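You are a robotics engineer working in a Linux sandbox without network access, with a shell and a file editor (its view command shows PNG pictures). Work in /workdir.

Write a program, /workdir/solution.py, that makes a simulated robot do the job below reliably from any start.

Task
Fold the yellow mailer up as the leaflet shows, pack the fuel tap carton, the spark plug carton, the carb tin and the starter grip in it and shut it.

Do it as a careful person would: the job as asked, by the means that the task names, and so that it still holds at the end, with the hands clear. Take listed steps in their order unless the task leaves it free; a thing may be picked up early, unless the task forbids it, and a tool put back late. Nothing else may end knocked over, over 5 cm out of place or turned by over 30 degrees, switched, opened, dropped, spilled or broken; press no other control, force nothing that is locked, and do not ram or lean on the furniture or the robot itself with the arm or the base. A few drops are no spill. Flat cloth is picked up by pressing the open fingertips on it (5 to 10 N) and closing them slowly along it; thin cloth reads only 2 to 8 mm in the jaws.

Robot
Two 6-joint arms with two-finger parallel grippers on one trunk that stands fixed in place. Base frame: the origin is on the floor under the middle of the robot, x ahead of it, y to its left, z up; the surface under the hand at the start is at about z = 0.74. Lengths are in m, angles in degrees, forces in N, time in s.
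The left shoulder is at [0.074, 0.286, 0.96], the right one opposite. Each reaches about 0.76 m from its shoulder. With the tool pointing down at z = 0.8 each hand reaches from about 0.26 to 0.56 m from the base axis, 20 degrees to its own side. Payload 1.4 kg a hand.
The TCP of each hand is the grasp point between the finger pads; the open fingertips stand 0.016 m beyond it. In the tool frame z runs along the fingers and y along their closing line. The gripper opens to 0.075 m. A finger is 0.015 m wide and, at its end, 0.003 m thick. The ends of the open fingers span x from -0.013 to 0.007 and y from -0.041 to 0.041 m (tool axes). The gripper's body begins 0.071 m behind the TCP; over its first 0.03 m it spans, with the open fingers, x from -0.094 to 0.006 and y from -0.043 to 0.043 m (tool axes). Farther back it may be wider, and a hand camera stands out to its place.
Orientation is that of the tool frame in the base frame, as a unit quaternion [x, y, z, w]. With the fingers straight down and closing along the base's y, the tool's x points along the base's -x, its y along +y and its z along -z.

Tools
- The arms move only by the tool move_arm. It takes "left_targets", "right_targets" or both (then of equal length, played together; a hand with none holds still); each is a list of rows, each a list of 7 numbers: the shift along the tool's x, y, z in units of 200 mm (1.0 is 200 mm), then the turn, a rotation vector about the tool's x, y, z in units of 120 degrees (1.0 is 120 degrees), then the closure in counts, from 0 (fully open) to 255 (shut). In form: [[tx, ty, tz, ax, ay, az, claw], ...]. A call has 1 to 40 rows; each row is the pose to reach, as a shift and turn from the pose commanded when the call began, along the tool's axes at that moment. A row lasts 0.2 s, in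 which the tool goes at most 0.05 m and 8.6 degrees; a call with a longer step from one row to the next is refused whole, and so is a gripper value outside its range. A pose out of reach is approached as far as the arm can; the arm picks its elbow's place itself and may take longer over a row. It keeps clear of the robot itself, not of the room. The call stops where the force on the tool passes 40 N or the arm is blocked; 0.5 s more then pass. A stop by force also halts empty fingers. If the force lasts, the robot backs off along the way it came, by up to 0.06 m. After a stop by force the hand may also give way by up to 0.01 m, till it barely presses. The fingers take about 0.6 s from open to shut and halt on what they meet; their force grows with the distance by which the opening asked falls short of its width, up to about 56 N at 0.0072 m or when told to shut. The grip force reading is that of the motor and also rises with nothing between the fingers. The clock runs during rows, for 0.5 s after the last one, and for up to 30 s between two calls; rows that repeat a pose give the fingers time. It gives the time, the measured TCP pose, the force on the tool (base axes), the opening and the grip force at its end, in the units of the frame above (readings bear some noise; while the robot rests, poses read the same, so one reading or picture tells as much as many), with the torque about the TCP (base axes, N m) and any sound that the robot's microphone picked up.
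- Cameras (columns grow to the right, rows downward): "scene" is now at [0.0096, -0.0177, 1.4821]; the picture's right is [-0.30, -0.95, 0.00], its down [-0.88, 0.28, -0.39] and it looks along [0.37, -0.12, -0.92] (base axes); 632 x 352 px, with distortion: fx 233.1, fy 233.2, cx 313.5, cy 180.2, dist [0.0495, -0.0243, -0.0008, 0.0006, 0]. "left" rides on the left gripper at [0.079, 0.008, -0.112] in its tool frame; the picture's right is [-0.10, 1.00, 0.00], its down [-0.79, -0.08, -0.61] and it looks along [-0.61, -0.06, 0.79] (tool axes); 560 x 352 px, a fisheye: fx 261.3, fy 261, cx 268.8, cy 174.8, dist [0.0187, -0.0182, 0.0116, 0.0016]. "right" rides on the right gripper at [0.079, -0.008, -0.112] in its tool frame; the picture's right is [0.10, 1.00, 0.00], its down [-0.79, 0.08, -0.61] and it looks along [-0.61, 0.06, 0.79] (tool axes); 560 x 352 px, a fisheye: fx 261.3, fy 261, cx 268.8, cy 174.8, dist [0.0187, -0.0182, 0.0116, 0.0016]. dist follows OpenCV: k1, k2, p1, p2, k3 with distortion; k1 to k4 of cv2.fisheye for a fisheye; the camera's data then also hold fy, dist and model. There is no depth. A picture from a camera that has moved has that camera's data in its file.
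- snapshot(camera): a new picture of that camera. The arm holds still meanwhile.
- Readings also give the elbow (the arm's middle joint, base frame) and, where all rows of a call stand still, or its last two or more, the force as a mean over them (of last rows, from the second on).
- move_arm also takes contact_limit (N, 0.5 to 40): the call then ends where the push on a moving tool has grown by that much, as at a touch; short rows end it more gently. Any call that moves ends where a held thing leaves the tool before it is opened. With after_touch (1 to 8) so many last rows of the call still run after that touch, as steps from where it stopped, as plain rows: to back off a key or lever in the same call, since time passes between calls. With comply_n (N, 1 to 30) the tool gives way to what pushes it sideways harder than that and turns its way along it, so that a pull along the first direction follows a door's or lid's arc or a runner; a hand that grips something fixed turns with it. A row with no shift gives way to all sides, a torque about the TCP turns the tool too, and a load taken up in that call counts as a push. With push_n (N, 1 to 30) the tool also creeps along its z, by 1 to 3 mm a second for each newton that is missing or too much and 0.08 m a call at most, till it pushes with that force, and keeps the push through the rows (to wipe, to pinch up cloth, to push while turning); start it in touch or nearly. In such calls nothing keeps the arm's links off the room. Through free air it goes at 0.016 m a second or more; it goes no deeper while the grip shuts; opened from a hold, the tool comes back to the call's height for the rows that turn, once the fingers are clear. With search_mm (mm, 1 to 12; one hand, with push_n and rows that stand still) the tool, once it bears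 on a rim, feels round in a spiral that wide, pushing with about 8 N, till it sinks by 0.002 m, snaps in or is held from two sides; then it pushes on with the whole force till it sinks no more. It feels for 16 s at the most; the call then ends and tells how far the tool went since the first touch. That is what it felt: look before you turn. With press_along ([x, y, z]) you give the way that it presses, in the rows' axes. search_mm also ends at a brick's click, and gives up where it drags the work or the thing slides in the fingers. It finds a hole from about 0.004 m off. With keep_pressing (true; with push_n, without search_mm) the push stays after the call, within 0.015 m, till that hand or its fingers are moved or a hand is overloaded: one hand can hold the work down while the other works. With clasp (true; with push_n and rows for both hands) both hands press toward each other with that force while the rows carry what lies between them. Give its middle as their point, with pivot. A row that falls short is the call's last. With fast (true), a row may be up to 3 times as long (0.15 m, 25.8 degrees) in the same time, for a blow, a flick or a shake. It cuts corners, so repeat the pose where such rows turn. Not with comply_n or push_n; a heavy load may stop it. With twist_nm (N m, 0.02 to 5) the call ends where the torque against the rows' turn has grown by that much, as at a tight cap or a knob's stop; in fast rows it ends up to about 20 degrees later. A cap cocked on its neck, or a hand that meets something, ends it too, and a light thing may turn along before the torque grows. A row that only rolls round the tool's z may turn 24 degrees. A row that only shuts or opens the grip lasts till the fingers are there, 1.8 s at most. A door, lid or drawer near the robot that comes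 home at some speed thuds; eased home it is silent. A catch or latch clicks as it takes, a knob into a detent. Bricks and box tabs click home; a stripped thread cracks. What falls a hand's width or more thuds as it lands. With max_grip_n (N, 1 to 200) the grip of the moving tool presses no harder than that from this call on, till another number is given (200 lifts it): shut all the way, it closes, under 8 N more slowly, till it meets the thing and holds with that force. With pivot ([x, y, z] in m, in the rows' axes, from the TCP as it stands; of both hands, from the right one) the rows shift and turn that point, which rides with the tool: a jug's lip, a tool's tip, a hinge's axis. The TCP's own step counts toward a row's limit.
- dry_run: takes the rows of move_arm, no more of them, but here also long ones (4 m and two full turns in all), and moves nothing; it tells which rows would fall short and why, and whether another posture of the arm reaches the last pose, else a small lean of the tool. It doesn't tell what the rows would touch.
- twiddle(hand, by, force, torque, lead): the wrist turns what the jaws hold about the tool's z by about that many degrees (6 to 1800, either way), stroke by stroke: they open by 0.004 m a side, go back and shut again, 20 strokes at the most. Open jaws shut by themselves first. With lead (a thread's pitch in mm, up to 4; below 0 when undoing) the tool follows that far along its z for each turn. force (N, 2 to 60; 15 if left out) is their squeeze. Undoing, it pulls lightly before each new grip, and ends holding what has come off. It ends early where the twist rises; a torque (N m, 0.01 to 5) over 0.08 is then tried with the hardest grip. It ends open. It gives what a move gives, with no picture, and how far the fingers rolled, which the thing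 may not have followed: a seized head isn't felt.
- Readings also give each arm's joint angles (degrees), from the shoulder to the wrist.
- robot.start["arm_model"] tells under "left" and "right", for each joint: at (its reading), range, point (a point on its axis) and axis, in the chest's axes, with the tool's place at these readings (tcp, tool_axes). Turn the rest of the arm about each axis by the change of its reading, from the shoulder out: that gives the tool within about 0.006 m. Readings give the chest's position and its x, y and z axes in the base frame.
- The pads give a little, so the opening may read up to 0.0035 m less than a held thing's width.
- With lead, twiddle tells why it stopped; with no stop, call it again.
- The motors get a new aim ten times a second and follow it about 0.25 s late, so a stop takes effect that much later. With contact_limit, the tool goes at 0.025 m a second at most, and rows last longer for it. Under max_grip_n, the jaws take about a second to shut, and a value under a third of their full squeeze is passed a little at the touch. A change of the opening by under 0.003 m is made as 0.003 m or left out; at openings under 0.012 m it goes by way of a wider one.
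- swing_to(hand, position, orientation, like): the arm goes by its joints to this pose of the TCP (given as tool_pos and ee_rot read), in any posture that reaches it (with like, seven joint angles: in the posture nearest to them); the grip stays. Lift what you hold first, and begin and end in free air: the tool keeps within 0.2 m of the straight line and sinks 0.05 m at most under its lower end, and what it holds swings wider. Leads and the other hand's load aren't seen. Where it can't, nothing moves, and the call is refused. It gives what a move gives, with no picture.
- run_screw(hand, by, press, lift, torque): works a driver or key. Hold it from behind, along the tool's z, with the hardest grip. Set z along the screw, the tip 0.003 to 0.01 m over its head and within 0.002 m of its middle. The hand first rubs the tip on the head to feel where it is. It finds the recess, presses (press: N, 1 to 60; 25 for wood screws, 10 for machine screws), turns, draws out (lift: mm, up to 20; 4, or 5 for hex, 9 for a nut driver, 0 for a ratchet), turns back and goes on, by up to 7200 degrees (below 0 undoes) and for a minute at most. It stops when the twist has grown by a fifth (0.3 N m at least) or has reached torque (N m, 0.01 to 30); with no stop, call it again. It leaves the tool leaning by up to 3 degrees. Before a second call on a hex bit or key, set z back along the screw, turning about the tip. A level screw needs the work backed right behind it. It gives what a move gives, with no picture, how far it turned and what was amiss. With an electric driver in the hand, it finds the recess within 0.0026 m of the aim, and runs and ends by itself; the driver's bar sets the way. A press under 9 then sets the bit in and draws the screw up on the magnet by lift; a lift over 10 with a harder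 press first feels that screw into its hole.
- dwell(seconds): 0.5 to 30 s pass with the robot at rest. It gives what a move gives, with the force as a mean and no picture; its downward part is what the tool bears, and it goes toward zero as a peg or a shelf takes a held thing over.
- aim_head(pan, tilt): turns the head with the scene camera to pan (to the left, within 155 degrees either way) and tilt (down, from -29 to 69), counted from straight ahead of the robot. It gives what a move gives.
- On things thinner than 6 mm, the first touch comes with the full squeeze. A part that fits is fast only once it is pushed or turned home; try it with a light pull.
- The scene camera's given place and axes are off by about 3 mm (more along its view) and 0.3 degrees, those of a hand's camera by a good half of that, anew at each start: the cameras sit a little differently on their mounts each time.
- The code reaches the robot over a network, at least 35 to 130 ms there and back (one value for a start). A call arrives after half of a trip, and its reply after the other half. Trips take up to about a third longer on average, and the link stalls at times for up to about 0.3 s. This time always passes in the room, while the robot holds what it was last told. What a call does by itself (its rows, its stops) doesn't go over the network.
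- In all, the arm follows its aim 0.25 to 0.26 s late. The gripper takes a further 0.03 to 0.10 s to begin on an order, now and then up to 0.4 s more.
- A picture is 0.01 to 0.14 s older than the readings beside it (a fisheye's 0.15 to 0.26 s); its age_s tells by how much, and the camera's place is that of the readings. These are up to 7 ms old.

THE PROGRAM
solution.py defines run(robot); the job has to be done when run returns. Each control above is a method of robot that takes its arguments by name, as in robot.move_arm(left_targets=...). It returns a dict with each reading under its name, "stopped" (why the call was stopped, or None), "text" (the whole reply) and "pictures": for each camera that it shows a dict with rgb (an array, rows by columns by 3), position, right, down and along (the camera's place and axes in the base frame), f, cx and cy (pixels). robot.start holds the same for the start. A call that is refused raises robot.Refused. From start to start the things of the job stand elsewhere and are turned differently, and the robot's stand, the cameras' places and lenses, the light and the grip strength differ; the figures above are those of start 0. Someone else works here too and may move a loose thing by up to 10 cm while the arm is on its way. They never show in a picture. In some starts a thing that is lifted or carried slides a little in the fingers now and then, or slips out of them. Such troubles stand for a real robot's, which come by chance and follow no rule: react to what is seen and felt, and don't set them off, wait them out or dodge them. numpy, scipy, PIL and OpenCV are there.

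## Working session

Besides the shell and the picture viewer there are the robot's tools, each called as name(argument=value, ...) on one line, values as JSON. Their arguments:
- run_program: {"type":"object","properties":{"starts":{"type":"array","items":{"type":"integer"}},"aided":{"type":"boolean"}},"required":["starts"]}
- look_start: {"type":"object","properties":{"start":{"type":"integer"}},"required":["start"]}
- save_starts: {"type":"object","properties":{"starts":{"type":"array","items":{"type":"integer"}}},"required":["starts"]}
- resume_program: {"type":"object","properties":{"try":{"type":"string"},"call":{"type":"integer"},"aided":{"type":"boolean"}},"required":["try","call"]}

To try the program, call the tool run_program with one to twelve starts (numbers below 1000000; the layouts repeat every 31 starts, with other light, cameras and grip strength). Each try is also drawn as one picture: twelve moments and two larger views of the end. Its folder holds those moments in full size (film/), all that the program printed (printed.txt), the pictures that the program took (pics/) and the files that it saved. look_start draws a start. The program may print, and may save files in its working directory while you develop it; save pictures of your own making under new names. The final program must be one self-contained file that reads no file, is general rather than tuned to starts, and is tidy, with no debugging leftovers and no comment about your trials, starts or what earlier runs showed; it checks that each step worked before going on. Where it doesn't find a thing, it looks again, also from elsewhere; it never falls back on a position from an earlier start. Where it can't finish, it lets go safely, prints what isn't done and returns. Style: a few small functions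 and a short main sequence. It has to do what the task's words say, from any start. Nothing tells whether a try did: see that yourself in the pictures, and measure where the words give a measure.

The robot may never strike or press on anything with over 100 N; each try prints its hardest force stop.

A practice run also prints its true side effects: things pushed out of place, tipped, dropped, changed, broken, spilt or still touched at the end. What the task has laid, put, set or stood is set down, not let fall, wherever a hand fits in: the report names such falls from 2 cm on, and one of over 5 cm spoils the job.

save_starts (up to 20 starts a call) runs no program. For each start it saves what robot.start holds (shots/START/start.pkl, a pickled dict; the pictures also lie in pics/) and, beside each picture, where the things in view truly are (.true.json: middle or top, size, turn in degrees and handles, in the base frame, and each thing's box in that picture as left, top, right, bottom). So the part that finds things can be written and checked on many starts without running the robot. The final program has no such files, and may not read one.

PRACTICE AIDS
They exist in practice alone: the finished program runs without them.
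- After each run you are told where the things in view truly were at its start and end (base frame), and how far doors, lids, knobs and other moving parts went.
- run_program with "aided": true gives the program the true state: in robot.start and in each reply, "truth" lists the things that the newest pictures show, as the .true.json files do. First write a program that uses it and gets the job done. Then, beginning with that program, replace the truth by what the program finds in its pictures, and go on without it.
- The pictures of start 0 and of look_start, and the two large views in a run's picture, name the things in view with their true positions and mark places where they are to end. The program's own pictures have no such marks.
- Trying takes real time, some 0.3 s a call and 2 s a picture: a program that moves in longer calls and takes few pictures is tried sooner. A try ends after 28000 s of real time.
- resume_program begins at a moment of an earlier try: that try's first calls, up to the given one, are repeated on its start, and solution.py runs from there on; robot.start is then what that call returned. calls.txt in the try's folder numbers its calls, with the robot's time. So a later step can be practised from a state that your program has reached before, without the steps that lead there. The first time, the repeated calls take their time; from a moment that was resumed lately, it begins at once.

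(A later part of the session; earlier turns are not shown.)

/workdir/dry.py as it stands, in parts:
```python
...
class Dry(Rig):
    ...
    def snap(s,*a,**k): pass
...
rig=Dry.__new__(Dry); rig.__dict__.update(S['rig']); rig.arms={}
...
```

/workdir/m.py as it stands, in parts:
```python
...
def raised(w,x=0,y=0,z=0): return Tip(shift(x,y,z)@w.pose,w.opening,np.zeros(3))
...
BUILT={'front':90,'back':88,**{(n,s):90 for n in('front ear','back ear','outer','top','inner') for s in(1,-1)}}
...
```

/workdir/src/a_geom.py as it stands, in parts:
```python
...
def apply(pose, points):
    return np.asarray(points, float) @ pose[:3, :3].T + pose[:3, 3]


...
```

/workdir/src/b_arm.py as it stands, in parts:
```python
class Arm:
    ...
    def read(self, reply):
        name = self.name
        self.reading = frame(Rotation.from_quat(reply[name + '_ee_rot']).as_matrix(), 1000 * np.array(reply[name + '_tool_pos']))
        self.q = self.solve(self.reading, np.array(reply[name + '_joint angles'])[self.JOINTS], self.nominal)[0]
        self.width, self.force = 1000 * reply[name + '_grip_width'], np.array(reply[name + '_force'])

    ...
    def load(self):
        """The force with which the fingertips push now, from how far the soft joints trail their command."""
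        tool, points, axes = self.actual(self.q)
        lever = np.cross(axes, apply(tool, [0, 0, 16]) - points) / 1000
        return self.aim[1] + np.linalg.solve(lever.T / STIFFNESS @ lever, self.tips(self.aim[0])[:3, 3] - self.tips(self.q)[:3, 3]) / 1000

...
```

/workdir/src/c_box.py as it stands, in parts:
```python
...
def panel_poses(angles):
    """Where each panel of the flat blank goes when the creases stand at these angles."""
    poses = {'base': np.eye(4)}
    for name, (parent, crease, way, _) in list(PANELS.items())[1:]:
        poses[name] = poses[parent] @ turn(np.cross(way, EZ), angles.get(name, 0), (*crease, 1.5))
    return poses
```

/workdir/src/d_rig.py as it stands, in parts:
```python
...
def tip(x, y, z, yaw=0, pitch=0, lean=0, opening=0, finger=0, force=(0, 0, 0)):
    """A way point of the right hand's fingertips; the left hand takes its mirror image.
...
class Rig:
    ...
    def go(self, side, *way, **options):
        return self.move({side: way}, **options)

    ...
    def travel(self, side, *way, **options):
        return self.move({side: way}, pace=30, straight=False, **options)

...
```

```bash
cd /workdir && cat m.py && cat mk.sh lg.sh mont.py dry.py t0.py opt.py
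```

```text
HOME=tip(290,-300,150,opening=0)
def home(rig,side): rig.travel(side,HOME,base=TABLE)
def up(rig,side,h=80):
    a=rig.arms[side]; T=a.tips(a.aim[0]); rig.play(rig.plan({side:[Tip(T,a.aim[2],np.zeros(3)),Tip(shift(z=h)@T,a.aim[2],np.zeros(3))]},15,True))
def slide(rig,goal):
    P=lambda z,f=(0,0,0):tip(20,-135,z,force=f)
    rig.move({s:[P(50)] for s in (1,-1)},pace=30,straight=False)
    rig.move({s:[P(12),P(3),P(3,(0,0,-6))] for s in (1,-1)},pace=4)
    ways={1:[],-1:[]}; g=gap(rig.box,goal)
    for s in ways:
        pts=[rig.place(s,P(3),nudge(rig.box,g*k/4)) for k in range(5)]
        d=unit(pts[-1].pose[:3,3]-pts[0].pose[:3,3])
        ways[s]=[Tip(p.pose,0,3*d-6*EZ) for p in pts]
    rig.play(rig.plan(ways,6,True)); rig.box=goal
    rig.move({s:[P(3,(0,0,-4)),P(3),P(50)] for s in (1,-1)},pace=5)
    rig.snap('left',True)
def s_slide(rig):
    slide(rig,shift(320,0,740))

def hold(rig,side,x,y,force=16,**tilt):
    P=lambda z,f=0:tip(x,y,z,force=(0,0,-f),**tilt)
    rig.travel(side,P(70)); rig.go(side,P(12),P(2),P(2,force),pace=5)
def moment(name,angle,rest=0):
    "N mm"
    length={'front':210,'back':210,'lid':195,'tuck':185}.get(name) or {'outer':134,'wing':124}.get(name[0],56)
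    full=lambda a:np.interp(a,(0,20,55,180),(0,1.4,2.1,2.4))*length
    return full(angle) if rest<1 else min(full(angle),full(rest/0.6)*(angle-rest)/(rest/0.6-rest))
def on(rig,crease,angle,panel,point,rest=0,extra=(0,0,0),**tilt):
    pose=panel_poses({crease:angle})[panel]
    _,at,way,_=PANELS[crease]
    r=(np.array(point[:2])-at)@way[:2]
    return tip(*apply(pose,point),force=pose[:3,:3]@(EZ*max(0,moment(crease,angle,rest))/r+extra),**tilt)
def bend_ear(rig,side,end):
    def P(y,z,f=(0,0,0)): return tip(92*end,y,z,lean=15,opening=30,finger=-1,force=f)
    rig.travel(side,P(-178,40)); rig.go(side,P(-178,10))
    rig.go(side,P(-176,1,(0,0,-4)),P(-176,1,(0,4,-4)),P(-161,1,(0,4,-4)),P(-165,1,(0,4.5,-2)),pace=3)
    way=[]
    for th in (10,20,30,42):
        c,s=np.cos(np.radians(th)),np.sin(np.radians(th)); n=min(1,th/15)
        way.append(P(-104.9-60*c,1.5+60*s,(0,4.5*c+n*s,n*c-4.5*s)))
    rig.go(side,*way,pace=3)
    rig.go(side,P(-104.9-60*c,1.5+60*s),P(-190,45),pace=8); rig.snap(side)
WEDGE=dict(lean=55,pitch=12,opening=55,finger=-1)
def s_ear(rig):
    hold(rig,-1,50,45,lean=28,pitch=18,yaw=-20); bend_ear(rig,1,1)
def s_rest(rig):
    up(rig,-1); hold(rig,-1,-82,20,18,yaw=90,lean=-8,pitch=10)
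    rig.travel(1,tip(112,-180,40,**WEDGE)); rig.go(1,tip(112,-180,12,**WEDGE)); rig.go(1,tip(112,-175,3,**WEDGE),tip(112,-114,3,**WEDGE),pace=4); rig.snap(1)
    def P(th,k=1):
        T=turn(-EY,th,(-66.5,0,1.5))
        return tip(*apply(T,(112,-112,2)),force=T[:3,2]*k*(moment('front',th)/178+0.6),**WEDGE)
    rig.go(1,*[P(th) for th in (10,20,30,40,50,60,70)],pace=8); rig.robot.dwell(seconds=12); rig.snap(1)
    H=lambda a,f:tip(*apply(panel_poses({'front':a})['front'],(-82,20,2+a/12)),yaw=90,lean=-8,pitch=10,force=(0,0,-f))
    rig.move({1:[P(55,.6),P(40,.3),P(28,.2),P(14,.2),P(0,0)],-1:[H(0,12),H(0,5),H(10,5),H(22,5),H(34,5)]},pace=8); rig.snap(1)
    rig.go(1,tip(112,-180,5,**WEDGE)); up(rig,-1); rig.snap(1,True)
def s_under(rig):
    hold(rig,-1,50,45,lean=28,pitch=18,yaw=-20)
    rig.go(1,tip(118,-178,4,**WEDGE),tip(118,-130,3,**WEDGE),tip(118,-105,4,force=(0,2,0),**WEDGE),tip(118,-95,5,force=(0,4,0),**WEDGE),pace=4)
    P=lambda th,y=-95,rest=0,push=2:on(rig,'back',th,'back',(118,y,1),rest,(0,push,0),**WEDGE)
    rig.go(1,*[P(th) for th in (15,30,45,62)],pace=4); rig.snap(1)
    rig.go(1,P(30,-100,30,0),P(22,-185,30,0),pace=6); up(rig,-1); rig.snap(1,True)


def on_lid(th,r,y,rest,drag=0,d=-4,**tilt):
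    M=max(0,moment('back',th,rest)); bend=M*(1-63/r)/15
    pose=panel_poses({'back':th,'lid':bend})['lid']; p=apply(pose,(66.5+r,y,d)); out=unit((p-(66.5,0,0))*(1,0,1))
    return tip(*p,force=np.cross(out,EY)*M/r-out*drag,**tilt)
PUSH1=((35,110,-104),(50,108,-95,1),(65,100,-85,2.5),(80,95,-75,3),(95,90,-70,3),(108,88,-70,2))
def s_push(rig):
    hold(rig,-1,-18,25,18,yaw=90,lean=-24,pitch=22)
    rest=rig.angles['back']
    P=lambda th,r,y,k=0:on_lid(th,r,y,rest,k,lean=62,pitch=-9)
    rig.travel(1,P(rest-10,110,-185)); rig.go(1,P(rest-10,110,-122),P(rest,110,-115))
    for p in PUSH1: rig.go(1,P(*p),pace=8); rig.snap(1)
    rig.robot.dwell(seconds=10); rig.snap(1)
    rest=64
    rig.go(1,P(92,90,-70),P(76,95,-80),P(54,110,-95)); up(rig,-1,70); rig.snap(1,True)
PUSH2=((80,135,-60,.5),(92,125,-50,1.5),(104,112,-40,2.5,62),(116,100,-30,3.5,56),(128,90,-15,4,45),(138,82,-5,3.5,38),(146,78,0,2,33))
def s_over(rig):
    rig.travel(-1,tip(0,-210,120,lean=22))
    hold(rig,-1,20,-183,20,lean=22)
    rest=rig.angles['back']
    P=lambda th,r,y,k=0,lean=66,pitch=-8:on_lid(th,r,y,rest,k,lean=lean,pitch=pitch)
    rig.go(1,P(rest-10,135,-70),P(rest,135,-65))
    for p in PUSH2: rig.go(1,P(*p),pace=6); rig.snap(1)
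    rig.robot.dwell(seconds=30); rig.snap(1)
    rest=90
    rig.go(1,P(135,86,-5,0,40),P(120,100,-25,0,54),P(105,115,-40,0,62),P(90,130,-65),P(75,130,-90),P(70,130,-190)); up(rig,-1,60); rig.snap(1,True)
def slide2(rig,goal):
    P=lambda z,f=(0,0,0):tip(0,-190,z,lean=15,force=f)
    rig.move({s:[tip(0,-230,110,lean=15),P(50)] for s in (1,-1)},pace=30,straight=False)
    rig.move({s:[P(12),P(3),P(3,(0,0,-7))] for s in (1,-1)},pace=4)
    ways={1:[],-1:[]}; g=gap(rig.box,goal)
    for s in ways:
        pts=[rig.place(s,P(3),nudge(rig.box,g*k/4)) for k in range(5)]
        d=unit(pts[-1].pose[:3,3]-pts[0].pose[:3,3])
        ways[s]=[Tip(p.pose,0,3.8*d-7*EZ) for p in pts]
    rig.play(rig.plan(ways,6,True)); rig.box=goal
    rig.move({s:[P(3,(0,0,-4)),P(3),P(50),tip(-30,-220,130,lean=25)] for s in (1,-1)},pace=8)
    rig.snap('left',True); rig.snap('right')
def s_move(rig): slide2(rig,shift(415,0,740))
def grip(th,op=0,lean=None,r=34,dz=0,press=0,y=-70):
    p=apply(panel_poses({'front':th})['front'],(-66.5-r,y,3))
    return tip(*p+(0,0,dz),yaw=90,lean=th-90 if lean is None else lean,pitch=28,opening=op,finger=-1,force=(0,0,-press))
def raised(w,x=0,y=0,z=0): return Tip(shift(x,y,z)@w.pose,w.opening,np.zeros(3))
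PARK=tip(-60,-270,150,yaw=45,pitch=25,lean=10)
def take_front(rig,side):
    th=rig.angles['front']; lean=max(th-90,-25); op=np.interp(th,(30,60),(32,40)); r=34
    w=grip(th,op,lean,r,4)
    rig.travel(side,raised(w,-25,-60,90),raised(w,-20,0,42)); rig.go(side,w,pace=5); rig.snap(side)
    end=max(th,65); rig.angles['front']=end
    rig.go(side,grip(th,op/2+3,lean,r,3),grip((th+end)/2,op/3,lean,r,press=2),grip(end,0,lean,r,press=4),grip(end,0,lean,r,press=4),pace=4)
    rig.snap(side)
    rig.angles['front']=90
    rig.go(side,grip(93,press=10),pace=4); rig.snap(-side,True)
def s_front(rig):
    rig.travel(1,PARK); take_front(rig,-1)
def swap(rig,side):
    w=grip(88,40,dz=0); w=tip(-67.5,-70,35,yaw=90,pitch=28,opening=36)
    rig.travel(side,raised(w,-15,-60,90),raised(w,0,-10,55)); rig.go(side,w,w._replace(opening=0),w._replace(opening=0),pace=8)
    H=rig.aim(-side); H=raised(H)._replace(opening=36)
    rig.move({side:[grip(93,press=10)],-side:[H]},pace=4); rig.go(-side,raised(H,0,-10,55),pace=10); rig.travel(-side,PARK); rig.snap(-side,True)
def fold_ears(rig,side):
    def P(name,a,h,rest=0,r=46,**tilt):
        pose=panel_poses({'front':90,'back':rig.angles['back'],(name,-1):a})[name,-1]
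        return tip(*apply(pose,(h,-104.9-r,-3)),force=pose[:3,2]*np.clip((a-rest)/25,0,2),**tilt)
    B=lambda a,**k:P('back ear',a,103,pitch=np.interp(a,(0,60,90),(15,36,52)),lean=np.interp(a,(60,120),(56,0)),**k)
    w=B(-30); rig.travel(side,raised(w,-40,-80,50),raised(w,0,-60,20)); rig.go(side,w); rig.snap(side); rig.angles['back ear',side]=90
    rig.go(side,*[B(a) for a in range(-10,156,15)],pace=8); rig.robot.dwell(seconds=15); rig.snap(side)
    rig.go(side,*[B(a,rest=100) for a in range(135,50,-20)],pace=10); rig.go(side,raised(B(55),-40,-50,60),pace=15); rig.snap(side)
    F=lambda a,op=72,**k:P('front ear',a,-97,yaw=90,pitch=40,opening=op,finger=-1,**k)
    w=F(-25); rig.travel(side,raised(w,0,-30,80)); rig.go(side,w); rig.angles['front ear',side]=90
    rig.go(side,*[F(a) for a in range(0,121,15)],F(140,50),F(160,24),pace=8); rig.robot.dwell(seconds=10); rig.snap(side)
    rig.go(side,F(140,50,rest=100),*[F(a,rest=100) for a in range(115,50,-20)],pace=10); rig.go(side,raised(F(55),0,-40,70),pace=15); rig.snap(side,True)
def s_ears(rig): fold_ears(rig,1)
def chain(a,t,i): return {('outer',-1):a,('top',-1):t,('inner',-1):i}
def on_chain(a,t,i,lean,f=0,drag=0,r=44,d=-3,op=0,press=0):
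    pose=panel_poses(chain(a,t,i))['inner',-1]; p=apply(pose,(-8,-178.1-r,d)); force=pose[:3,2]*f+pose[:3,1]*drag
    if op is None: op=(p[1]+110)/np.cos(np.radians(lean)); force=force*(0,0,1)
    return tip(*p,pitch=25,lean=lean,opening=op,finger=1,force=force-press*EZ)
def expect(rig,side,*angles): rig.angles.update({(n,side):a for (n,_),a in chain(*angles).items()})
def raise_side(rig,side):
    P=on_chain; U=lambda y,z=3:tip(-35,y,z,pitch=15,lean=55)
    H=rig.aim(-side); rig.travel(side,U(-270,70)); rig.go(-side,raised(H,z=28),pace=5); rig.go(side,U(-262,8),U(-258),U(-228),pace=5)
    rig.move({side:[P(16,0,0,55,0.5),P(22,3,3,55,1.5)],-side:[raised(H,z=5),H]},pace=5); rig.snap(side,True)
    rig.go(side,*[P(a,b,b,55,f) for a,b,f in ((30,7,2),(45,9,2.4),(60,10,2.6),(75,10,2.8),(90,11,3))],pace=8); rig.snap(side)
    rig.go(side,P(70,6,6,55,1),P(50,4,4,55),P(36,4,4,55),pace=10); expect(rig,side,48,5,5)
    rig.go(side,raised(P(36,4,4,55),0,-30,60),pace=15); rig.snap(side)
def nudge_back(rig,side):
    N=lambda x,y=-135:tip(x,y,122,yaw=45,lean=42,pitch=42)
    rig.travel(side,N(110,-230),N(128,-185)); rig.go(side,N(128),N(95),N(74),pace=5); rig.robot.dwell(seconds=3); rig.snap(side)
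    rig.go(side,N(95),N(100,-190),pace=6); rig.angles['back']=84; rig.snap(side)
def roll_side(rig,side):
    P=on_chain
    w=P(38,4,4,55); rig.travel(side,raised(w,0,-30,50)); rig.go(side,w)
    rig.go(side,*[P(a,b,b,55,f) for a,b,f in ((50,5,0.5),(62,7,1.5),(75,9,2.5),(90,12,3.2))],pace=8); rig.snap(side)
    expect(rig,side,90,70,20)
    rig.go(side,P(90,30,15,40,4.3),P(90,45,15,25,5,-.5,op=70),P(90,60,15,20,5.5,-1,op=70),P(90,75,15,18,6,-1,op=None),pace=5); rig.snap(side)
    expect(rig,side,90,90,90)
    rig.go(side,*[P(90,88,b-88,l,7,d=-1,op=None) for b,l in ((110,16),(122,12),(135,8),(150,4),(165,0))],pace=4); rig.snap(side)
def click(rig,side):
    Q=lambda op,z=18,f=0,lean=0,y=-105:tip(-8,y,z,pitch=25,lean=lean,opening=op,force=(0,0,-f))
    rig.go(side,Q(20,lean=-6,y=-104,f=3),Q(15,lean=-11,y=-107,f=3),Q(15,lean=-11,y=-107,f=3),pace=3); rig.snap(side)
    rig.go(side,Q(30),Q(30),pace=8)
def s_click(rig): click(rig,-1)
def WALL(op,roll=0,f=0):
    w=tip(-8,-105,28,pitch=25,opening=op,force=(0,0,-f))
    return w._replace(pose=turn(EX,roll,(0,-110,0))@w.pose)
def s_grab(rig):
    rig.go(-1,WALL(30),WALL(0),WALL(0,f=6),pace=8,max_grip_n=20)
    H=raised(rig.aim(1))._replace(opening=36)
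    rig.go(1,H,H,pace=8); rig.go(1,raised(H,0,-10,55),pace=10); rig.travel(1,PARK); rig.snap(1,True)
def s_lidback(rig):
    def P(a,f=0): return tip(*apply(panel_poses({'back':90,'lid':a})['lid'],(215,-40,4)),yaw=25,pitch=45,force=(f,0,-f*np.sin(np.radians(-a))))
    rig.travel(1,P(20)); rig.go(1,P(0),P(-15,2),P(-36,3.5),pace=8); rig.snap(1)
    rig.go(1,P(-15),P(10),pace=10); rig.travel(1,PARK); rig.snap(1,True)
def s_left(rig):
    side=1
    P=on_chain; U=lambda y,z=3:tip(-35,y,z,pitch=15,lean=55)
    rig.travel(side,U(-270,70)); rig.go(-side,WALL(0,6),pace=3); rig.go(side,U(-262,8),U(-258),U(-228),pace=5); rig.snap(side)
    rig.move({side:[P(16,0,0,55,0.5),P(22,3,3,55,1.5)],-side:[WALL(0,1),WALL(0,f=8)]},pace=5); rig.snap(side,True)
    rig.go(side,*[P(a,b,b,55,f) for a,b,f in ((30,7,2),(45,9,2.4),(60,10,2.6),(75,10,2.8),(90,12,3.2))],pace=8); rig.snap(side)
    expect(rig,side,90,70,20)
    rig.go(side,P(90,30,15,40,4.3),P(90,45,15,25,5,-.5,op=70),P(90,60,15,20,5.5,-1,op=70),P(90,75,15,18,6,-1,op=None),pace=5); rig.snap(side)
    expect(rig,side,90,90,90)
    rig.go(side,*[P(90,88,b-88,l,7,d=-1,op=None) for b,l in ((110,16),(122,12),(135,8),(150,4),(165,0))],pace=4); rig.snap(side)
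    click(rig,side); rig.go(side,WALL(30),raised(WALL(30),z=70)); rig.travel(1,PARK); rig.snap(side,True)
BUILT={'front':90,'back':88,**{(n,s):90 for n in('front ear','back ear','outer','top','inner') for s in(1,-1)}}
def both(rig,*way,**k): return rig.move({1:way,-1:way},**k)
def both_travel(rig,*way): return both(rig,*way,pace=30,straight=False)
def s_seat(rig):
    W=lambda op,z,f=0:tip(-8,-105,z,pitch=25,opening=op,force=(0,0,-f))
    rig.travel(1,W(30,100)); rig.go(1,W(30,36),W(0,36),W(0,36),pace=8,max_grip_n=10); rig.go(1,W(0,34,14),W(0,26,14),pace=4); rig.snap(1)
    both(rig,W(0,28),W(0,31)); rig.box=shift(410,0,740); both(rig,W(0,31),W(0,28,2),pace=5)
    both(rig,W(0,28),W(30,28),W(30,100),max_grip_n=200); both_travel(rig,PARK); rig.snap(1,True)
def pinch(panel,angles,point,slant,op=0,back=0,force=(0,0,0)):
    z=np.array([-np.cos(np.radians(slant)),np.sin(np.radians(slant)),0])
    return Tip(panel_poses({**BUILT,**angles})[panel]@frame(np.c_[np.cross(EZ,z),EZ,z],(*point,1.5))@shift(z=-back),op,np.array(force,float))
def s_tuck(rig):
    lid=rig.angles['lid']
    T=lambda a,op=0,back=0,f=0,lid=lid:pinch('tuck',{'lid':lid,'tuck':a},(290,-66),77,op,back,(0,0,-f))
    both_travel(rig,T(0,50,50)); both(rig,T(0,50),T(0),T(0)); rig.snap(1)
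    both(rig,*[T(a,f=min(5,a/8),lid=-14) for a in (20,40,60,80,96)],pace=5); rig.robot.dwell(seconds=10); rig.snap(1)
    both(rig,T(80,f=3,lid=-12),T(58,lid=-10),T(58,40,lid=-10),T(58,40,50,lid=-10)); rig.angles['tuck']=58; rig.snap(1,True)
def s_wings(rig):
    lid=rig.angles['lid']
    W=lambda a,op=0,back=0:pinch(('wing',-1),{'lid':lid,('wing',-1):a},(205,-124),75,op,back)
    both_travel(rig,W(20,64,65)); both(rig,W(20,64),W(20),W(20)); rig.snap(1)
    both(rig,*[W(a) for a in (40,60,80,94)],pace=8); rig.robot.dwell(seconds=5); rig.snap(1)
    both(rig,W(75),W(52),W(52,30),W(52,30,60)); rig.angles.update({('wing',s):52 for s in (1,-1)}); rig.snap(1,True)
def flatten_wing(rig,side):
    H=lambda op,z=36,f=0:tip(-25,-105,z,pitch=35,opening=op,force=(0,0,-f))
    rig.travel(-side,raised(H(30),-40,0,70)); rig.go(-side,H(30),H(0),H(0,f=10),max_grip_n=20); rig.snap(side,True)
    lid=rig.angles['lid']
    def S(y,front,op,f=0):
        w=pinch('lid',{'lid':lid},(203,y),80,op,force=(0,f,0)); T=w.pose@shift(0,front)
        return w._replace(pose=turn(EZ,-18,T[:3,3])@T@shift(0,-op/2))
    rig.travel(side,S(-165,32,50)); rig.go(side,S(-125,32,50),S(-110,32,50,.5),S(-97,32,50,2.5),S(-66,32,45,2.5),S(-64,7,18),pace=5); rig.robot.dwell(seconds=4); rig.snap(side)
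    rig.go(side,S(-70,52,72),S(-140,52,72)); rig.angles['wing',side]=97; rig.travel(side,PARK)
    rig.go(-side,H(0),H(30),raised(H(30),-40,0,70)); rig.travel(-side,PARK); rig.snap(side,True)
def s_flat(rig): flatten_wing(rig,1); flatten_wing(rig,-1)
def on_tuck(lid,a,r,force=(0,0,0),d=3,y=-25,**tilt):
    return tip(*apply(panel_poses({**BUILT,'lid':lid,'tuck':a})['tuck'],(259.5+r,y,-d)),force=force,**tilt)
def s_lower(rig):
    T=lambda lid,a,f=0,d=3:on_tuck(lid,a,25,(0,0,-f),d,yaw=50,pitch=50)
    lid=rig.angles['lid']
    rig.travel(-1,raised(T(lid,54),-20,-60,50),T(lid,54,d=20)); rig.go(-1,T(lid,54))
    for w in (T(10,58,2),T(25,62,3),T(40,66,3.3),T(55,70,3.5)): rig.go(-1,w,pace=5); rig.snap(1)
def follow(rig,side,*way,cap=12,**k):
    for w in way:
        f=rig.load(side); f*=min(1,cap/np.linalg.norm(f))
        rig.go(side,w._replace(force=f),**k); log('   load',rig.load(side)); rig.snap('scene')
def on_top(lid,s,force=(0,0,0),d=3,y=-10): return tip(*apply(panel_poses({**BUILT,'lid':lid})['lid'],(129.5+s,y,-d)),lean=40,pitch=15,force=force)
def s_shut(rig):
    A=lambda lid,fx=0,fz=0,d=3:on_top(lid,75,(-fx,0,-fz),d)
    B=lambda lid,a,f=0,d=3:on_tuck(lid,a,33,(f,0,0),d,-5,yaw=40,pitch=55)
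    rig.travel(1,raised(A(51),0,-70,60)); rig.go(1,A(51,d=15),A(51),A(53,1,2)); rig.go(-1,raised(rig.aim(-1),-10,0,20),B(53,50,d=10),pace=6); rig.snap('scene',True)
    for a,b in ((A(54,1.3,2.3),B(54,75,.5)),(A(54,2.5,2.5),B(54,95,2.5)),(A(56,3.5,3),B(56,114,4)),(A(62,3.5,3),B(62,116,4)),(A(70,3.5,3),B(70,114,4))):
        rig.move({1:[a],-1:[b]},pace=4); rig.snap('scene')
    rig.move({1:[A(71,1,3)],-1:[B(70,90,d=10)]},pace=4); rig.snap('scene',True); rig.travel(-1,PARK)
    rig.go(1,A(80,.5,3),A(91,0,5),A(91,0,12),pace=4); rig.robot.dwell(seconds=3); rig.snap('scene')
    rig.go(1,A(91),A(80,d=60)); rig.snap('scene'); rig.robot.dwell(seconds=20); rig.snap('scene')
def s_swap(rig): swap(rig,1)
def s_ears2(rig): fold_ears(rig,-1)
def s_raise(rig): raise_side(rig,-1)
def s_nudge(rig): nudge_back(rig,-1)
def s_side(rig): roll_side(rig,-1)
STAGES=[s_slide,s_ear,s_rest,s_under,s_push,s_over,s_move,s_front,s_ears,s_swap,s_ears2,s_raise,s_nudge,s_side,s_click,s_grab,s_lidback,s_left,s_seat,s_tuck,s_wings,s_flat,s_lower,s_shut]
def run(robot): dev_run(robot,STAGES)
cat src/a_geom.py src/b_arm.py src/c_box.py src/d_rig.py src/dev_err.py src/dev.py m.py > solution.py; python3 -m py_compile solution.py
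d=$(ls -d runs/$1* | tail -1); cut -c1-${2:-600} $d/log.txt | awk '/^  pic/{printf " |%s",$0; next}{printf "\n%s",$0}' | tr -s ' ' | sed 's/\. / /g; s/\.\]/]/g; s/\[ /[/g'; echo; tail -5 $d/printed.txt 2>/dev/null
import sys,cv2,glob,numpy as np,os
# mont.py RUNPREFIX idx... (picture indices in pics/, python slices allowed)  -> v/a.png
def mont(files,cols=3,s=1.0,out='v/a.png',crop=None):
    ims=[]
    for f in files:
        im=cv2.imread(f)
        if 'scene' not in f and '/film/' not in f: im=im[::-1,::-1].copy()
        else:
            im=im[:,36:596].copy() if crop is None else cv2.resize(im[crop[1]:crop[3],crop[0]:crop[2]],(560,352),interpolation=cv2.INTER_CUBIC)
        im=cv2.resize(im,(560,352))
        cv2.putText(im,os.path.basename(f)[:-4],(5,20),0,0.6,(255,0,0),2); ims.append(im)
    while len(ims)%cols: ims.append(np.zeros_like(ims[0]))
    o=np.vstack([np.hstack(ims[i:i+cols]) for i in range(0,len(ims),cols)])
    cv2.imwrite(out,cv2.resize(o,None,fx=s,fy=s,interpolation=cv2.INTER_CUBIC if s>1 else cv2.INTER_AREA))
if __name__=='__main__':
    d=sorted(glob.glob(f'runs/{sys.argv[1]}*'))[-1]; fs=sorted(glob.glob(d+'/pics/*.png'))[(0 if "resumed" else 3):]
    sel=[]; kw={}
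    for a in sys.argv[2:]:
        if '=' in a: k,v=a.split('='); kw[k]=eval(v)
        elif ':' in a: sel+=eval(f'fs[{a}]')
        else: sel.append(fs[int(a)])
    mont(sel,**kw)
"dry.py STAGE_FROM [STAGE_TO]: plays the stages without the robot and prints clearances"
import sys,pickle,glob,os
os.makedirs('/tmp/dry',exist_ok=True)
src=''.join(open(f).read() for f in 'src/a_geom.py src/b_arm.py src/c_box.py src/d_rig.py src/dev_err.py src/dev.py m.py'.split())
chk=open('chk.py').read(); chk=chk[chk.index('def hand'):chk.index('st=pickle')]
st=pickle.load(open('shots/20/start.pkl','rb'))
S=pickle.load(open(glob.glob(f'runs/{sys.argv[1]}*/states.pkl')[0],'rb')); S=[s for s in S if s['stage']==int(sys.argv[2])][0]
os.chdir('/tmp/dry'); exec(src+chk)
np.set_printoptions(precision=0,suppress=True)
class Fake:
    n=0
    def __getattr__(s,k): return lambda **kw:{}
class Dry(Rig):
    robot=Fake(); follow=None
    def snap(s,*a,**k): pass
    def load(s,side): return np.ones(3)*1e-3
    def play(s,rows,**kw):
        worst={}; near=np.array([999.,999])
        for i,row in enumerate(rows):
            O=[a.outline(a.nominal(row.get(k,a.aim)[0]),row.get(k,a.aim)[2]) for k,a in s.arms.items()]
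            near=np.minimum(near,(apart(*O),min(map(off_stand,O))))
            if i%2 and i<len(rows)-1: continue
            for side,(q,f,op) in row.items():
                P,kind=hand(op,6); P=apply(inv(s.box)@s.arms[side].actual(q)[0],P)
                B=s.arms[side].outline(s.arms[side].actual(q),op)[32:]; C=apply(inv(s.box),B[:,:3])
                for n,pose in panel_poses(s.angles).items():
                    d=pdist(apply(inv(pose),P),PANELS[n][3]); d2=(pdist(apply(inv(pose),C),PANELS[n][3])-B[:,3]).min()
                    v=(d.min(),kind[d.argmin()][0]) if d.min()<d2 else (d2,'w')
                    key='LR'[side<0]+':'+sh(n)
                    if v[0]<worst.get(key,(99,))[0]: worst[key]=(*v,i)
        for side,aim in rows[-1].items(): s.arms[side].set_aim(aim); s.arms[side].q=aim[0]
        lim=min(np.abs(r[k][0][:,None]-s.arms[k].range).min() for r in rows for k in r)
        print(*['LR'[k<0]+str(s.where(k)) for k in rows[-1]],len(rows),f'near{near}' if near.min()<25 else '',f'lim{lim:.0f}' if lim<6 else '',*[f'{k}={v[0]:.0f}{v[1]}@{v[2]}' for k,v in sorted(worst.items(),key=lambda t:t[1][0]) if v[0]<(6 if v[1]=='f' else 15)])
        return True
rig=Dry.__new__(Dry); rig.__dict__.update(S['rig']); rig.arms={}
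for k,d in S['arms'].items(): rig.arms[k]=a=Arm.__new__(Arm); a.__dict__.update(d)
for a in sys.argv[3:]:
    if '=' in a: exec(a)
for f in STAGES[S['stage']:]:
    print('==',f.__name__)
    try: f(rig)
    except Trouble as e: print('TROUBLE',e); break
exec(open('opt.py').read())
BUILT={'front':90,'back':88,**{(n,s):90 for n in('front ear','back ear','outer','top','inner') for s in(1,-1)}}
def pinch(panel,A,point,d,flip=1,op=0):
    z=np.array([*d,0.]); y=flip*EZ
    return Tip(panel_poses(A)[panel]@frame(np.c_[np.cross(y,z),y,z],(*point,1.5)),op,np.zeros(3))
def lim(w,box):
    o=[]
    for h in('right','left'):
        M=MIR if h=='left' else np.eye(4); a=ARM[h]; q,m=ik2(h,box@M@w.pose@shift(z=-16)@M); o.append((q,m))
    return o
"orientation search for both arms; fn(**kw)->Tip or list of (Tip,angles)"
import pickle,itertools,numpy as np
exec(open('chk.py').read())
def sh(n): return n if isinstance(n,str) else 'LR'[n[1]<0]+{'front ear':'Fe','back ear':'Be'}.get(n[0],n[0][0])
BOX=shift(410,0,740)
def ik2(h,T):
    a=ARM[h]; q,m=a.solve(T,a.q,a.nominal); return q,m
def score(w,angles,other=None,skip=(),box=None,h0=8,hands=('right','left')):
    "angles are given for the right hand's view"
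    box=BOX if box is None else box
    T=w.pose@shift(z=-16); P,kind=hand(w.opening,h0); P=apply(T,P); sc={}; poses=panel_poses(angles)
    sc['table']=P[kind!='finger',2].min()-5
    for n,pose in poses.items():
        d=pdist(apply(inv(pose),P),PANELS[n][3]); 
        if n in skip: d=d[kind!='finger']-5; k=kind[kind!='finger']
        else: d=d-np.where(kind=='finger',-3,5); k=kind
        sc[sh(n)+':'+k[d.argmin()][0]]=d.min()
    for h in hands:
        M=MIR if h=='left' else np.eye(4); a=ARM[h]; q,m=ik2(h,box@M@T@M)
        if m>1: sc['reach'+h[0]]=-99; break
        l=np.abs(q[:,None]-a.range).min(1); sc[f'j{l.argmin()}{h[0]}']=l.min()*2-10
        O=a.outline(a.nominal(q),w.opening); sc['stand'+h[0]]=off_stand(O)-15
        C=apply(M@inv(box),O[32:,:3]); sc['wtable'+h[0]]=(C[:,2]-O[32:,3]).min()-5
        for n in ('lid','tuck',('wing',1),('wing',-1),('inner',-1),('inner',1),'front'): sc[sh(n)+':w'+h[0]]=(pdist(apply(inv(poses[n]),C),PANELS[n][3])-O[32:,3]).min()-5
        if other is not None:
            g='left' if h=='right' else 'right'; M2=MIR if g=='left' else np.eye(4); key=(g,other.pose.tobytes(),box.tobytes())
            if key not in CACHE: b=ARM[g]; CACHE[key]=b.outline(b.nominal(ik2(g,box@M2@other.pose@shift(z=-16)@M2)[0]),other.opening)
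            sc['arms'+h[0]]=apart(O,CACHE[key])-15
    return sc
CACHE={}
def show(name,w,angles,**k):
    sc=score(w,angles,**k); print(name,*[f'{n}={v:.0f}' for n,v in sorted(sc.items(),key=lambda t:t[1])[:4]])
def best(name,fn,angles,n=4,opts={},**grid):
    R=[]
    for v in itertools.product(*grid.values()):
        sc=score(fn(**dict(zip(grid,v))),angles,**opts); k=min(sc,key=sc.get); R.append((round(sc[k]),v,k))
    print(name,list(grid),*[f'{s}:{v}{k}' for s,v,k in sorted(R,key=lambda t:-t[0])[:n]])
def path(name,fn,steps,grid,bonus=lambda k:0,opts={}):
    "fn(step,**kw)->(Tip,angles); widest path over the grid"
    from scipy import ndimage as ni
    keys=list(grid); shape=[len(grid[k]) for k in keys]; S=[];K=[]
    for s in steps:
        R=[]
        for v in itertools.product(*grid.values()):
            sc=score(*fn(s,**dict(zip(keys,v))),**opts); sc={k:x+bonus(k) for k,x in sc.items()}; k=min(sc,key=sc.get); R.append((sc[k],k))
        S.append(np.array([r[0] for r in R]).reshape(shape)); K.append(np.array([r[1] for r in R]).reshape(shape))
    C=[np.exp(-np.clip(s,-30,30)/5) for s in S]; V=[C[0]]
    for c in C[1:]: V.append(c+ni.minimum_filter(V[-1],3,mode='nearest'))
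    i=np.unravel_index(V[-1].argmin(),shape); out=[]
    for n in range(len(steps))[::-1]:
        out.append(f'{steps[n]}:{tuple(grid[k][j] for k,j in zip(keys,i))}{S[n][i]:.0f}{K[n][i]}')
        if n:
            sl=tuple(slice(max(0,j-1),j+2) for j in i); sub=V[n-1][sl]; d=np.unravel_index(sub.argmin(),sub.shape); i=tuple(s.start+j for s,j in zip(sl,d))
    print(name,keys,*out[::-1],sep='\n  ')
```

```bash
cd /workdir && sh lg.sh 055 | tail -40; sh lg.sh 054 | tail -40; ls runs/055_start20 runs/055_start20/film
```

```text
277 L [13 -10 115] e [-1.2 -0.1 -7.1] F [2.5 0.5 1.4] w 0.0
278 R [-67 -5 151] e [-4.4 0.6 0.7] F [-0.1 -0.2 0.6] w 0.0 | pic0 lid=55 tuck=54
280 L [12 -10 114] e [-3.6 -1.1 -10 ] F [1.6 1.1 2 ] w 0.0
280 R [-63 -5 128] e [-3.3 2.3 2.7] F [-0.9 -0.2 0.8] w 0.0 | pic1 box[-3 0 0 1 0] tuck=55 lid=58
282 L [12 -10 114] e [-12.2 -2 -12.3] F [0.9 0.6 1.1] w 0.0
282 R [-55 -5 119] e [-0.9 2.1 4.5] F [-1.6 -1.2 1.7] w 0.0 | pic2 lid=63
284 L [11 -10 112] e [-23.8 -3.9 -18.7] F [-1.2 -1.3 1.1] w 0.0
284 R [-48 -5 110] e [12.6 -0.5 13.6] F [-0.7 -0.5 0.3] w 0.0 | pic3 box[-1 1 0 2 0] lid=72 tuck=54
286 L [6 -10 106] e [-23 -3.9 -17.2] F [2.3 1.5 1.2] w 0.0
286 R [-51 -5 97] e [14.7 1.2 15.7] F [0.5 -0.3 -0.2] w 0.0 | pic4 box[-3 2 0 2 0] lid=75
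288 L [1 -10 97] e [-24 -4.2 -16.4] F [1.4 -0.1 2.9] w 0.0
288 R [-55 -5 80] e [15.3 0.7 15.1] F [-1.1 -0.6 0.6] w 0.0 | pic5 box[-7 4 0 2 0] lid=80
290 L [0 -10 96] e [-20.3 -5.9 -17.9] F [-1 -0.4 1.6] w 0.0
290 R [-75 -5 87] e [-4.9 1.1 -2.8] F [-0.5 0.2 0.7] w 0.0 | pic6 box[-8 4 0 2 0] lid=82
293 L [-6 -10 70] e [-5.7 -2.7 -4 ] F [-1.3 -1.5 15.4] w 0.0 | pic7 box[14 -3 0 13 0] lid=87 front=91 Lw=89 tuck=42
296 L [8 -10 140] e [-5 1.6 -10.2] F [3.3 1.1 -1.5] w 0.0 | pic8 box[15 -5 0 13 0] lid=55 tuck=43 | pic9 box[15 -5 0 13 0]
== stage 23 s_shut done at call 300

277 L [73 -40 1] e [5.8 -3.5 -4 ] F [0.8 -1.6 11.9] w 0.0
279 R [-61 48 128] e [-4.5 0.5 2.1] F [0 1.2 1.9] w 0.0 | pic0 box[6 1 0 0 0] tuck=65
281 R [-57 48 117] e [-6.8 -0.8 -0.8] F [-2.2 -1.2 2.2] w 0.0 | pic1 tuck=82 lid=54
283 R [-51 48 110] e [-7.9 1.2 2.1] F [-4.7 -2.1 2.6] w 0.0 | pic2 box[-1 3 0 -2 0] tuck=91 back=90 lid=55
285 R [-46 48 106] e [-10.3 -2.5 -1.6] F [-4.1 -2 3.2] w 0.0 | pic3 tuck=104 lid=57
287 R [-50 48 94] e [-0.4 0.8 3.5] F [-2.7 -1.6 2.1] w 0.0 | pic4 tuck=112 lid=44
289 R [-53 48 81] e [1.6 0.8 6.1] F [-2.6 -1 1.7] w 0.0 | pic5 tuck=114 lid=48
291 R [-86 48 145] e [-6.2 -2.1 -3.5] F [0.1 -1.6 -1.3] w 0.0 | pic6 tuck=64 lid=32
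294 R [-42 -20 71] e [-40.8 -34.4 -36.3] F [-0.9 -0 1.8] w 0.0 | pic7 box[31 -33 0 29 0] tuck=74 lid=69
297 R [-27 -20 148] e [-8.7 2 -4.6] F [-0.4 0.1 -0.9] w 0.0 | pic8 box[29 -29 14 27 12] tuck=71 lid=38 | pic9 box[29 -30 13 27 11]
== stage 23 s_shut done at call 301
runs/055_start20:
calls.txt
film
film.png
log.txt
pics
pics.pkl
printed.txt
solution.py
states.pkl

runs/055_start20/film:
00_711s.png
01_721s.png
02_723s.png
03_725s.png
04_726s.png
05_728s.png
06_730s.png
07_732s.png
08_743s.png
09_746s.png
10_767s.png
11_768s.png
```

View /workdir/runs/055_start20/film.png

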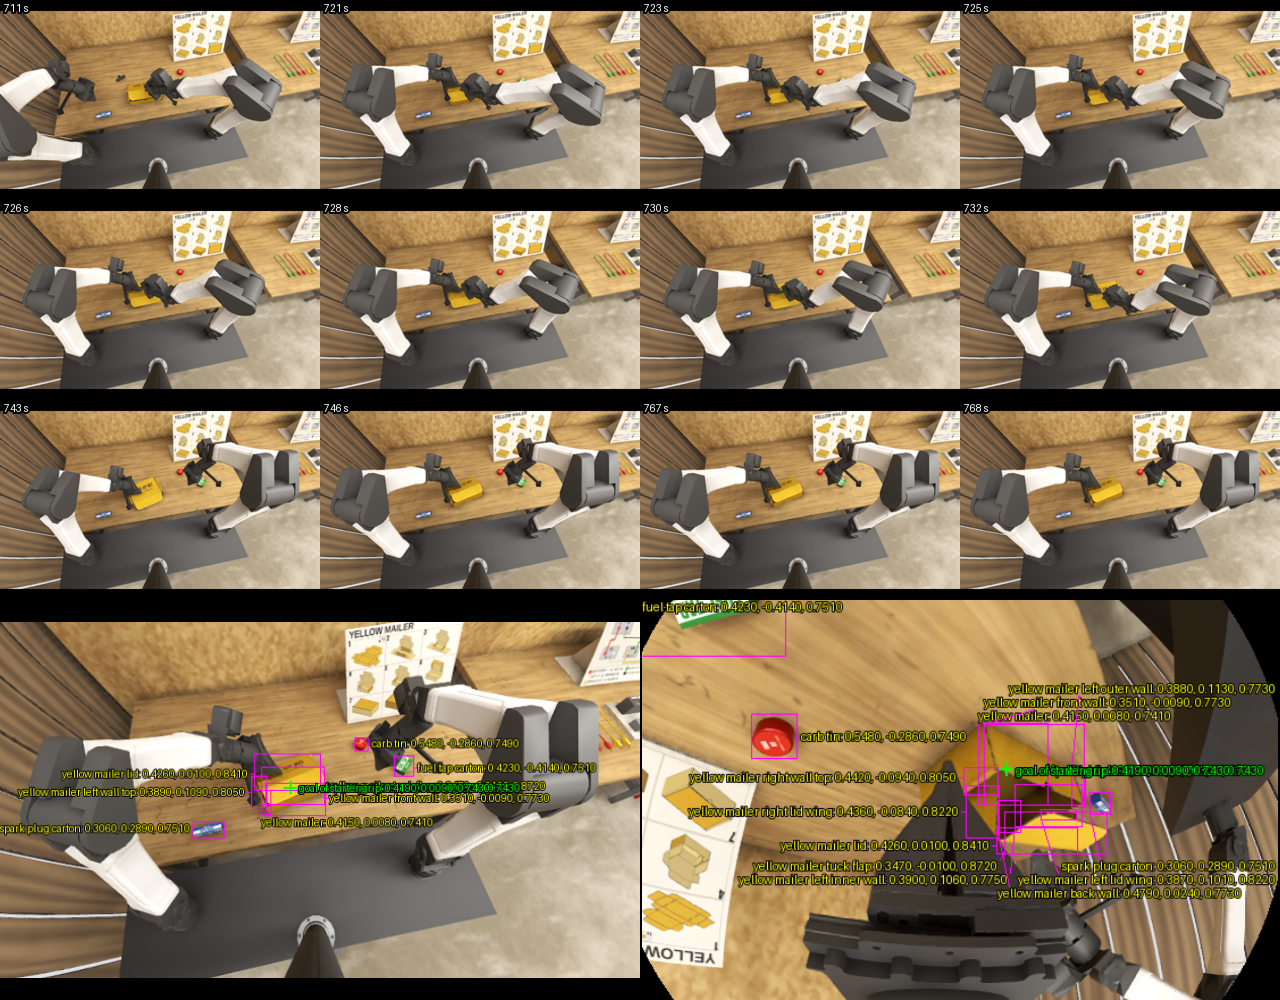

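```bash
cd /workdir && python3 -c "
import pickle
P=pickle.load(open('runs/055_start20/pics.pkl','rb'))
for t in P[-1]['truth']: print(t)
"; ls pics v start0 start0/pics; cat runs/055_start20/calls.txt | tail -5 | cut -c1-300
```

```text
{'name': 'yellow mailer', 'centre': [0.415, 0.008, 0.741], 'size': [0.216, 0.133, 0.003], 'yaw': -75.0, 'tilt': 0, 'foot_top_z': [0.74, 0.743]}
{'name': 'fuel tap carton', 'centre': [0.423, -0.414, 0.751], 'size': [0.066, 0.042, 0.022], 'yaw': -45.0, 'tilt': 0, 'foot_top_z': [0.74, 0.762]}
{'name': 'yellow mailer inside', 'top': [0.419, 0.009, 0.743], 'size': [0.172, 0.106], 'yaw': -75.0}
{'name': 'spark plug carton', 'centre': [0.306, 0.289, 0.751], 'size': [0.088, 0.024, 0.022], 'yaw': 96.0, 'tilt': 0, 'foot_top_z': [0.74, 0.762]}
{'name': 'carb tin', 'centre': [0.548, -0.286, 0.749], 'size': [0.049, 0.049, 0.019], 'yaw': -132.0, 'tilt': 0, 'foot_top_z': [0.74, 0.759]}
{'name': 'starter grip', 'centre': [0.583, 0.172, 0.749], 'size': [0.076, 0.04, 0.019], 'yaw': 119.0, 'tilt': 0, 'foot_top_z': [0.74, 0.759]}
{'name': 'yellow mailer lid', 'centre': [0.426, 0.01, 0.841], 'moves': 'turns', 'axis': [0.25, -0.97, 0.0], 'pivot': [0.478, 0.024, 0.804], 'now': 55.0, 'shut_open': [90.0, 0.0]}
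{'name': 'yellow mailer tuck flap', 'centre': [0.347, -0.01, 0.872], 'handles': [[0.328, -0.015, 0.869]], 'moves': 'turns', 'axis': [0.25, -0.97, 0.0], 'pivot': [0.374, -0.003, 0.877], 'now': 43.0, 'shut_open': [90.0, 0.0]}
{'name': 'yellow mailer left lid wing', 'centre': [0.387, 0.101, 0.822], 'handles': [[0.364, 0.095, 0.811]], 'moves': 'turns', 'axis': [-0.8, -0.21, 0.56], 'pivot': [0.403, 0.105, 0.84], 'now': 89.0, 'shut_open': [90.0, 0.0]}
{'name': 'yellow mailer left wall top', 'centre': [0.389, 0.109, 0.805], 'moves': 'turns', 'axis': [0.97, 0.25, 0.0], 'pivot': [0.388, 0.113, 0.805], 'now': 80.3, 'shut_open': [90.0, 0.0]}
{'name': 'yellow mailer front wall', 'centre': [0.351, -0.009, 0.773], 'moves': 'turns', 'axis': [-0.25, 0.97, 0.0], 'pivot': [0.351, -0.009, 0.741], 'now': 91.0, 'shut_open': [90.0, 0.0]}
{'name': 'yellow mailer left inner wall', 'centre': [0.39, 0.106, 0.775], 'handles': [[0.39, 0.105, 0.751]], 'moves': 'turns', 'axis': [0.97, 0.25, 0.0], 'pivot': [0.389, 0.106, 0.806], 'now': 99.0, 'shut_open': [90.0, 0.0]}
{'name': 'yellow mailer right lid wing', 'centre': [0.436, -0.084, 0.822], 'handles': [[0.412, -0.088, 0.811]], 'moves': 'turns', 'axis': [0.8, 0.21, -0.56], 'pivot': [0.452, -0.083, 0.84], 'now': 96.9, 'shut_open': [90.0, 0.0]}
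{'name': 'yellow mailer back wall', 'centre': [0.479, 0.024, 0.773], 'moves': 'turns', 'axis': [0.25, -0.97, 0.0], 'pivot': [0.479, 0.024, 0.741], 'now': 91.2, 'shut_open': [90.0, 0.0]}
{'name': 'yellow mailer left outer wall', 'centre': [0.388, 0.113, 0.773], 'moves': 'turns', 'axis': [0.97, 0.25, 0.0], 'pivot': [0.388, 0.112, 0.741], 'now': 89.7, 'shut_open': [90.0, 0.0]}
{'name': 'yellow mailer right wall top', 'centre': [0.442, -0.094, 0.805], 'moves': 'turns', 'axis': [-0.97, -0.25, 0.0], 'pivot': [0.442, -0.098, 0.805], 'now': 80.1, 'shut_open': [90.0, 0.0]}
pics:

start0:
pics

start0/pics:
000_left.json
000_left.png
000_right.json
000_right.png
000_scene.json
000_scene.png

v:
a.png
avg.npy
b.png
m0.png
m1.png
296 746.2 s move_arm
297 746.3 s snapshot
298 767.0 s dwell
299 767.0 s snapshot
300 768.2 s dwell
```

```bash
cd /workdir && python3 - <<'E'
s=open('m.py').read()
a=s.index('def on_tuck'); b=s.index('def s_swap')
open('m_old_shut.py','w').write(s[a:b])
new='''def corner(lid,a,r=38,press=0,gap=0,y=-8):
    poses=panel_poses({**BUILT,'lid':lid,'tuck':a})
    back,front=apply(poses['lid'],(259.5-r,y,0)),apply(poses['tuck'],(259.5+r,y,0))
    d=back-front
    return tip(*back+(0,0,gap),yaw=90,pitch=22,lean=-np.degrees(np.arctan2(d[2],d[0])),opening=np.linalg.norm(d),finger=-1,force=(0,0,-press))
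def on_tuck(lid,a,lean,press=0,gap=0,r=30,y=-8):
    p=apply(panel_poses({**BUILT,'lid':lid,'tuck':a})['tuck'],(259.5+r,y,0))
    return tip(*p+(0,0,gap),yaw=90,pitch=22,lean=lean,opening=68,finger=1,force=(0,0,-press))
def on_top(lid,lean,press=0,gap=0,r=38,y=-8):
    p=apply(panel_poses({**BUILT,'lid':lid})['lid'],(259.5-r,y,0))
    return tip(*p+(0,0,gap),yaw=90,pitch=22,lean=lean,opening=70,finger=-1,force=(0,0,-press))
def s_lower(rig):
    lid=rig.angles['lid']; T=on_tuck
    rig.travel(-1,raised(T(lid,54,-28),-30,-60,50),T(lid,54,-28,gap=22)); rig.go(-1,T(lid,54,-28,gap=4))
    for w in (T(10,58,-22,1.5,2),T(25,62,-12,2,2,r=33),T(38,64,-2,2,2,r=36),corner(46,64,press=1.5)): rig.go(-1,w,pace=5); rig.snap('scene')
def s_shut(rig):
    for w in (corner(48,80,press=1.5),corner(49,95,press=1),corner(50,110,press=.5),corner(52,120,press=.5),corner(62,118,press=.5),corner(70,116,press=.5)): rig.go(-1,w,pace=4); rig.snap('scene')
    rig.snap(1)
    for w in (on_top(72,-30,1),on_top(80,-20,2),on_top(90,-12,3),on_top(91,-12,10)): rig.go(-1,w,pace=4); rig.snap('scene')
    rig.robot.dwell(seconds=3)
    rig.go(-1,on_top(90,-12),on_top(90,-12,gap=70)); rig.snap('scene'); rig.robot.dwell(seconds=20); rig.snap('scene')
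'''
open('m.py','w').write(s[:a]+new+s[b:])
E
sh mk.sh; python3 dry.py 052 22
```

```text
== s_lower
R[103.  -8. 253.] 13  
R[103.  -8. 235.] 3   R:tuck=3f@2
R[ 55.  -8. 222.] 10   R:tuck=-1f@0
R[ 18.  -8. 198.] 9   R:tuck=-1f@6
R[ -9.  -8. 168.] 9   R:tuck=-1f@4
R[-26.  -8. 140.] 7   R:tuck=-1f@4
== s_shut
R[-26.  -8. 132.] 3   R:tuck=-1f@0
R[-24.  -8. 126.] 3  
R[-21.  -8. 122.] 3  
R[-20.  -8. 118.] 2  
R[-28.  -8. 102.] 5  
R[-33.  -8.  88.] 4  
R[-48.  -8.  80.] 5   R:front=4f@2
R[-54.  -8.  73.] 3  
R[-57.  -8.  62.] 3  
R[-57.  -8.  60.] 7  
R[-57.  -8. 132.] 14  
```

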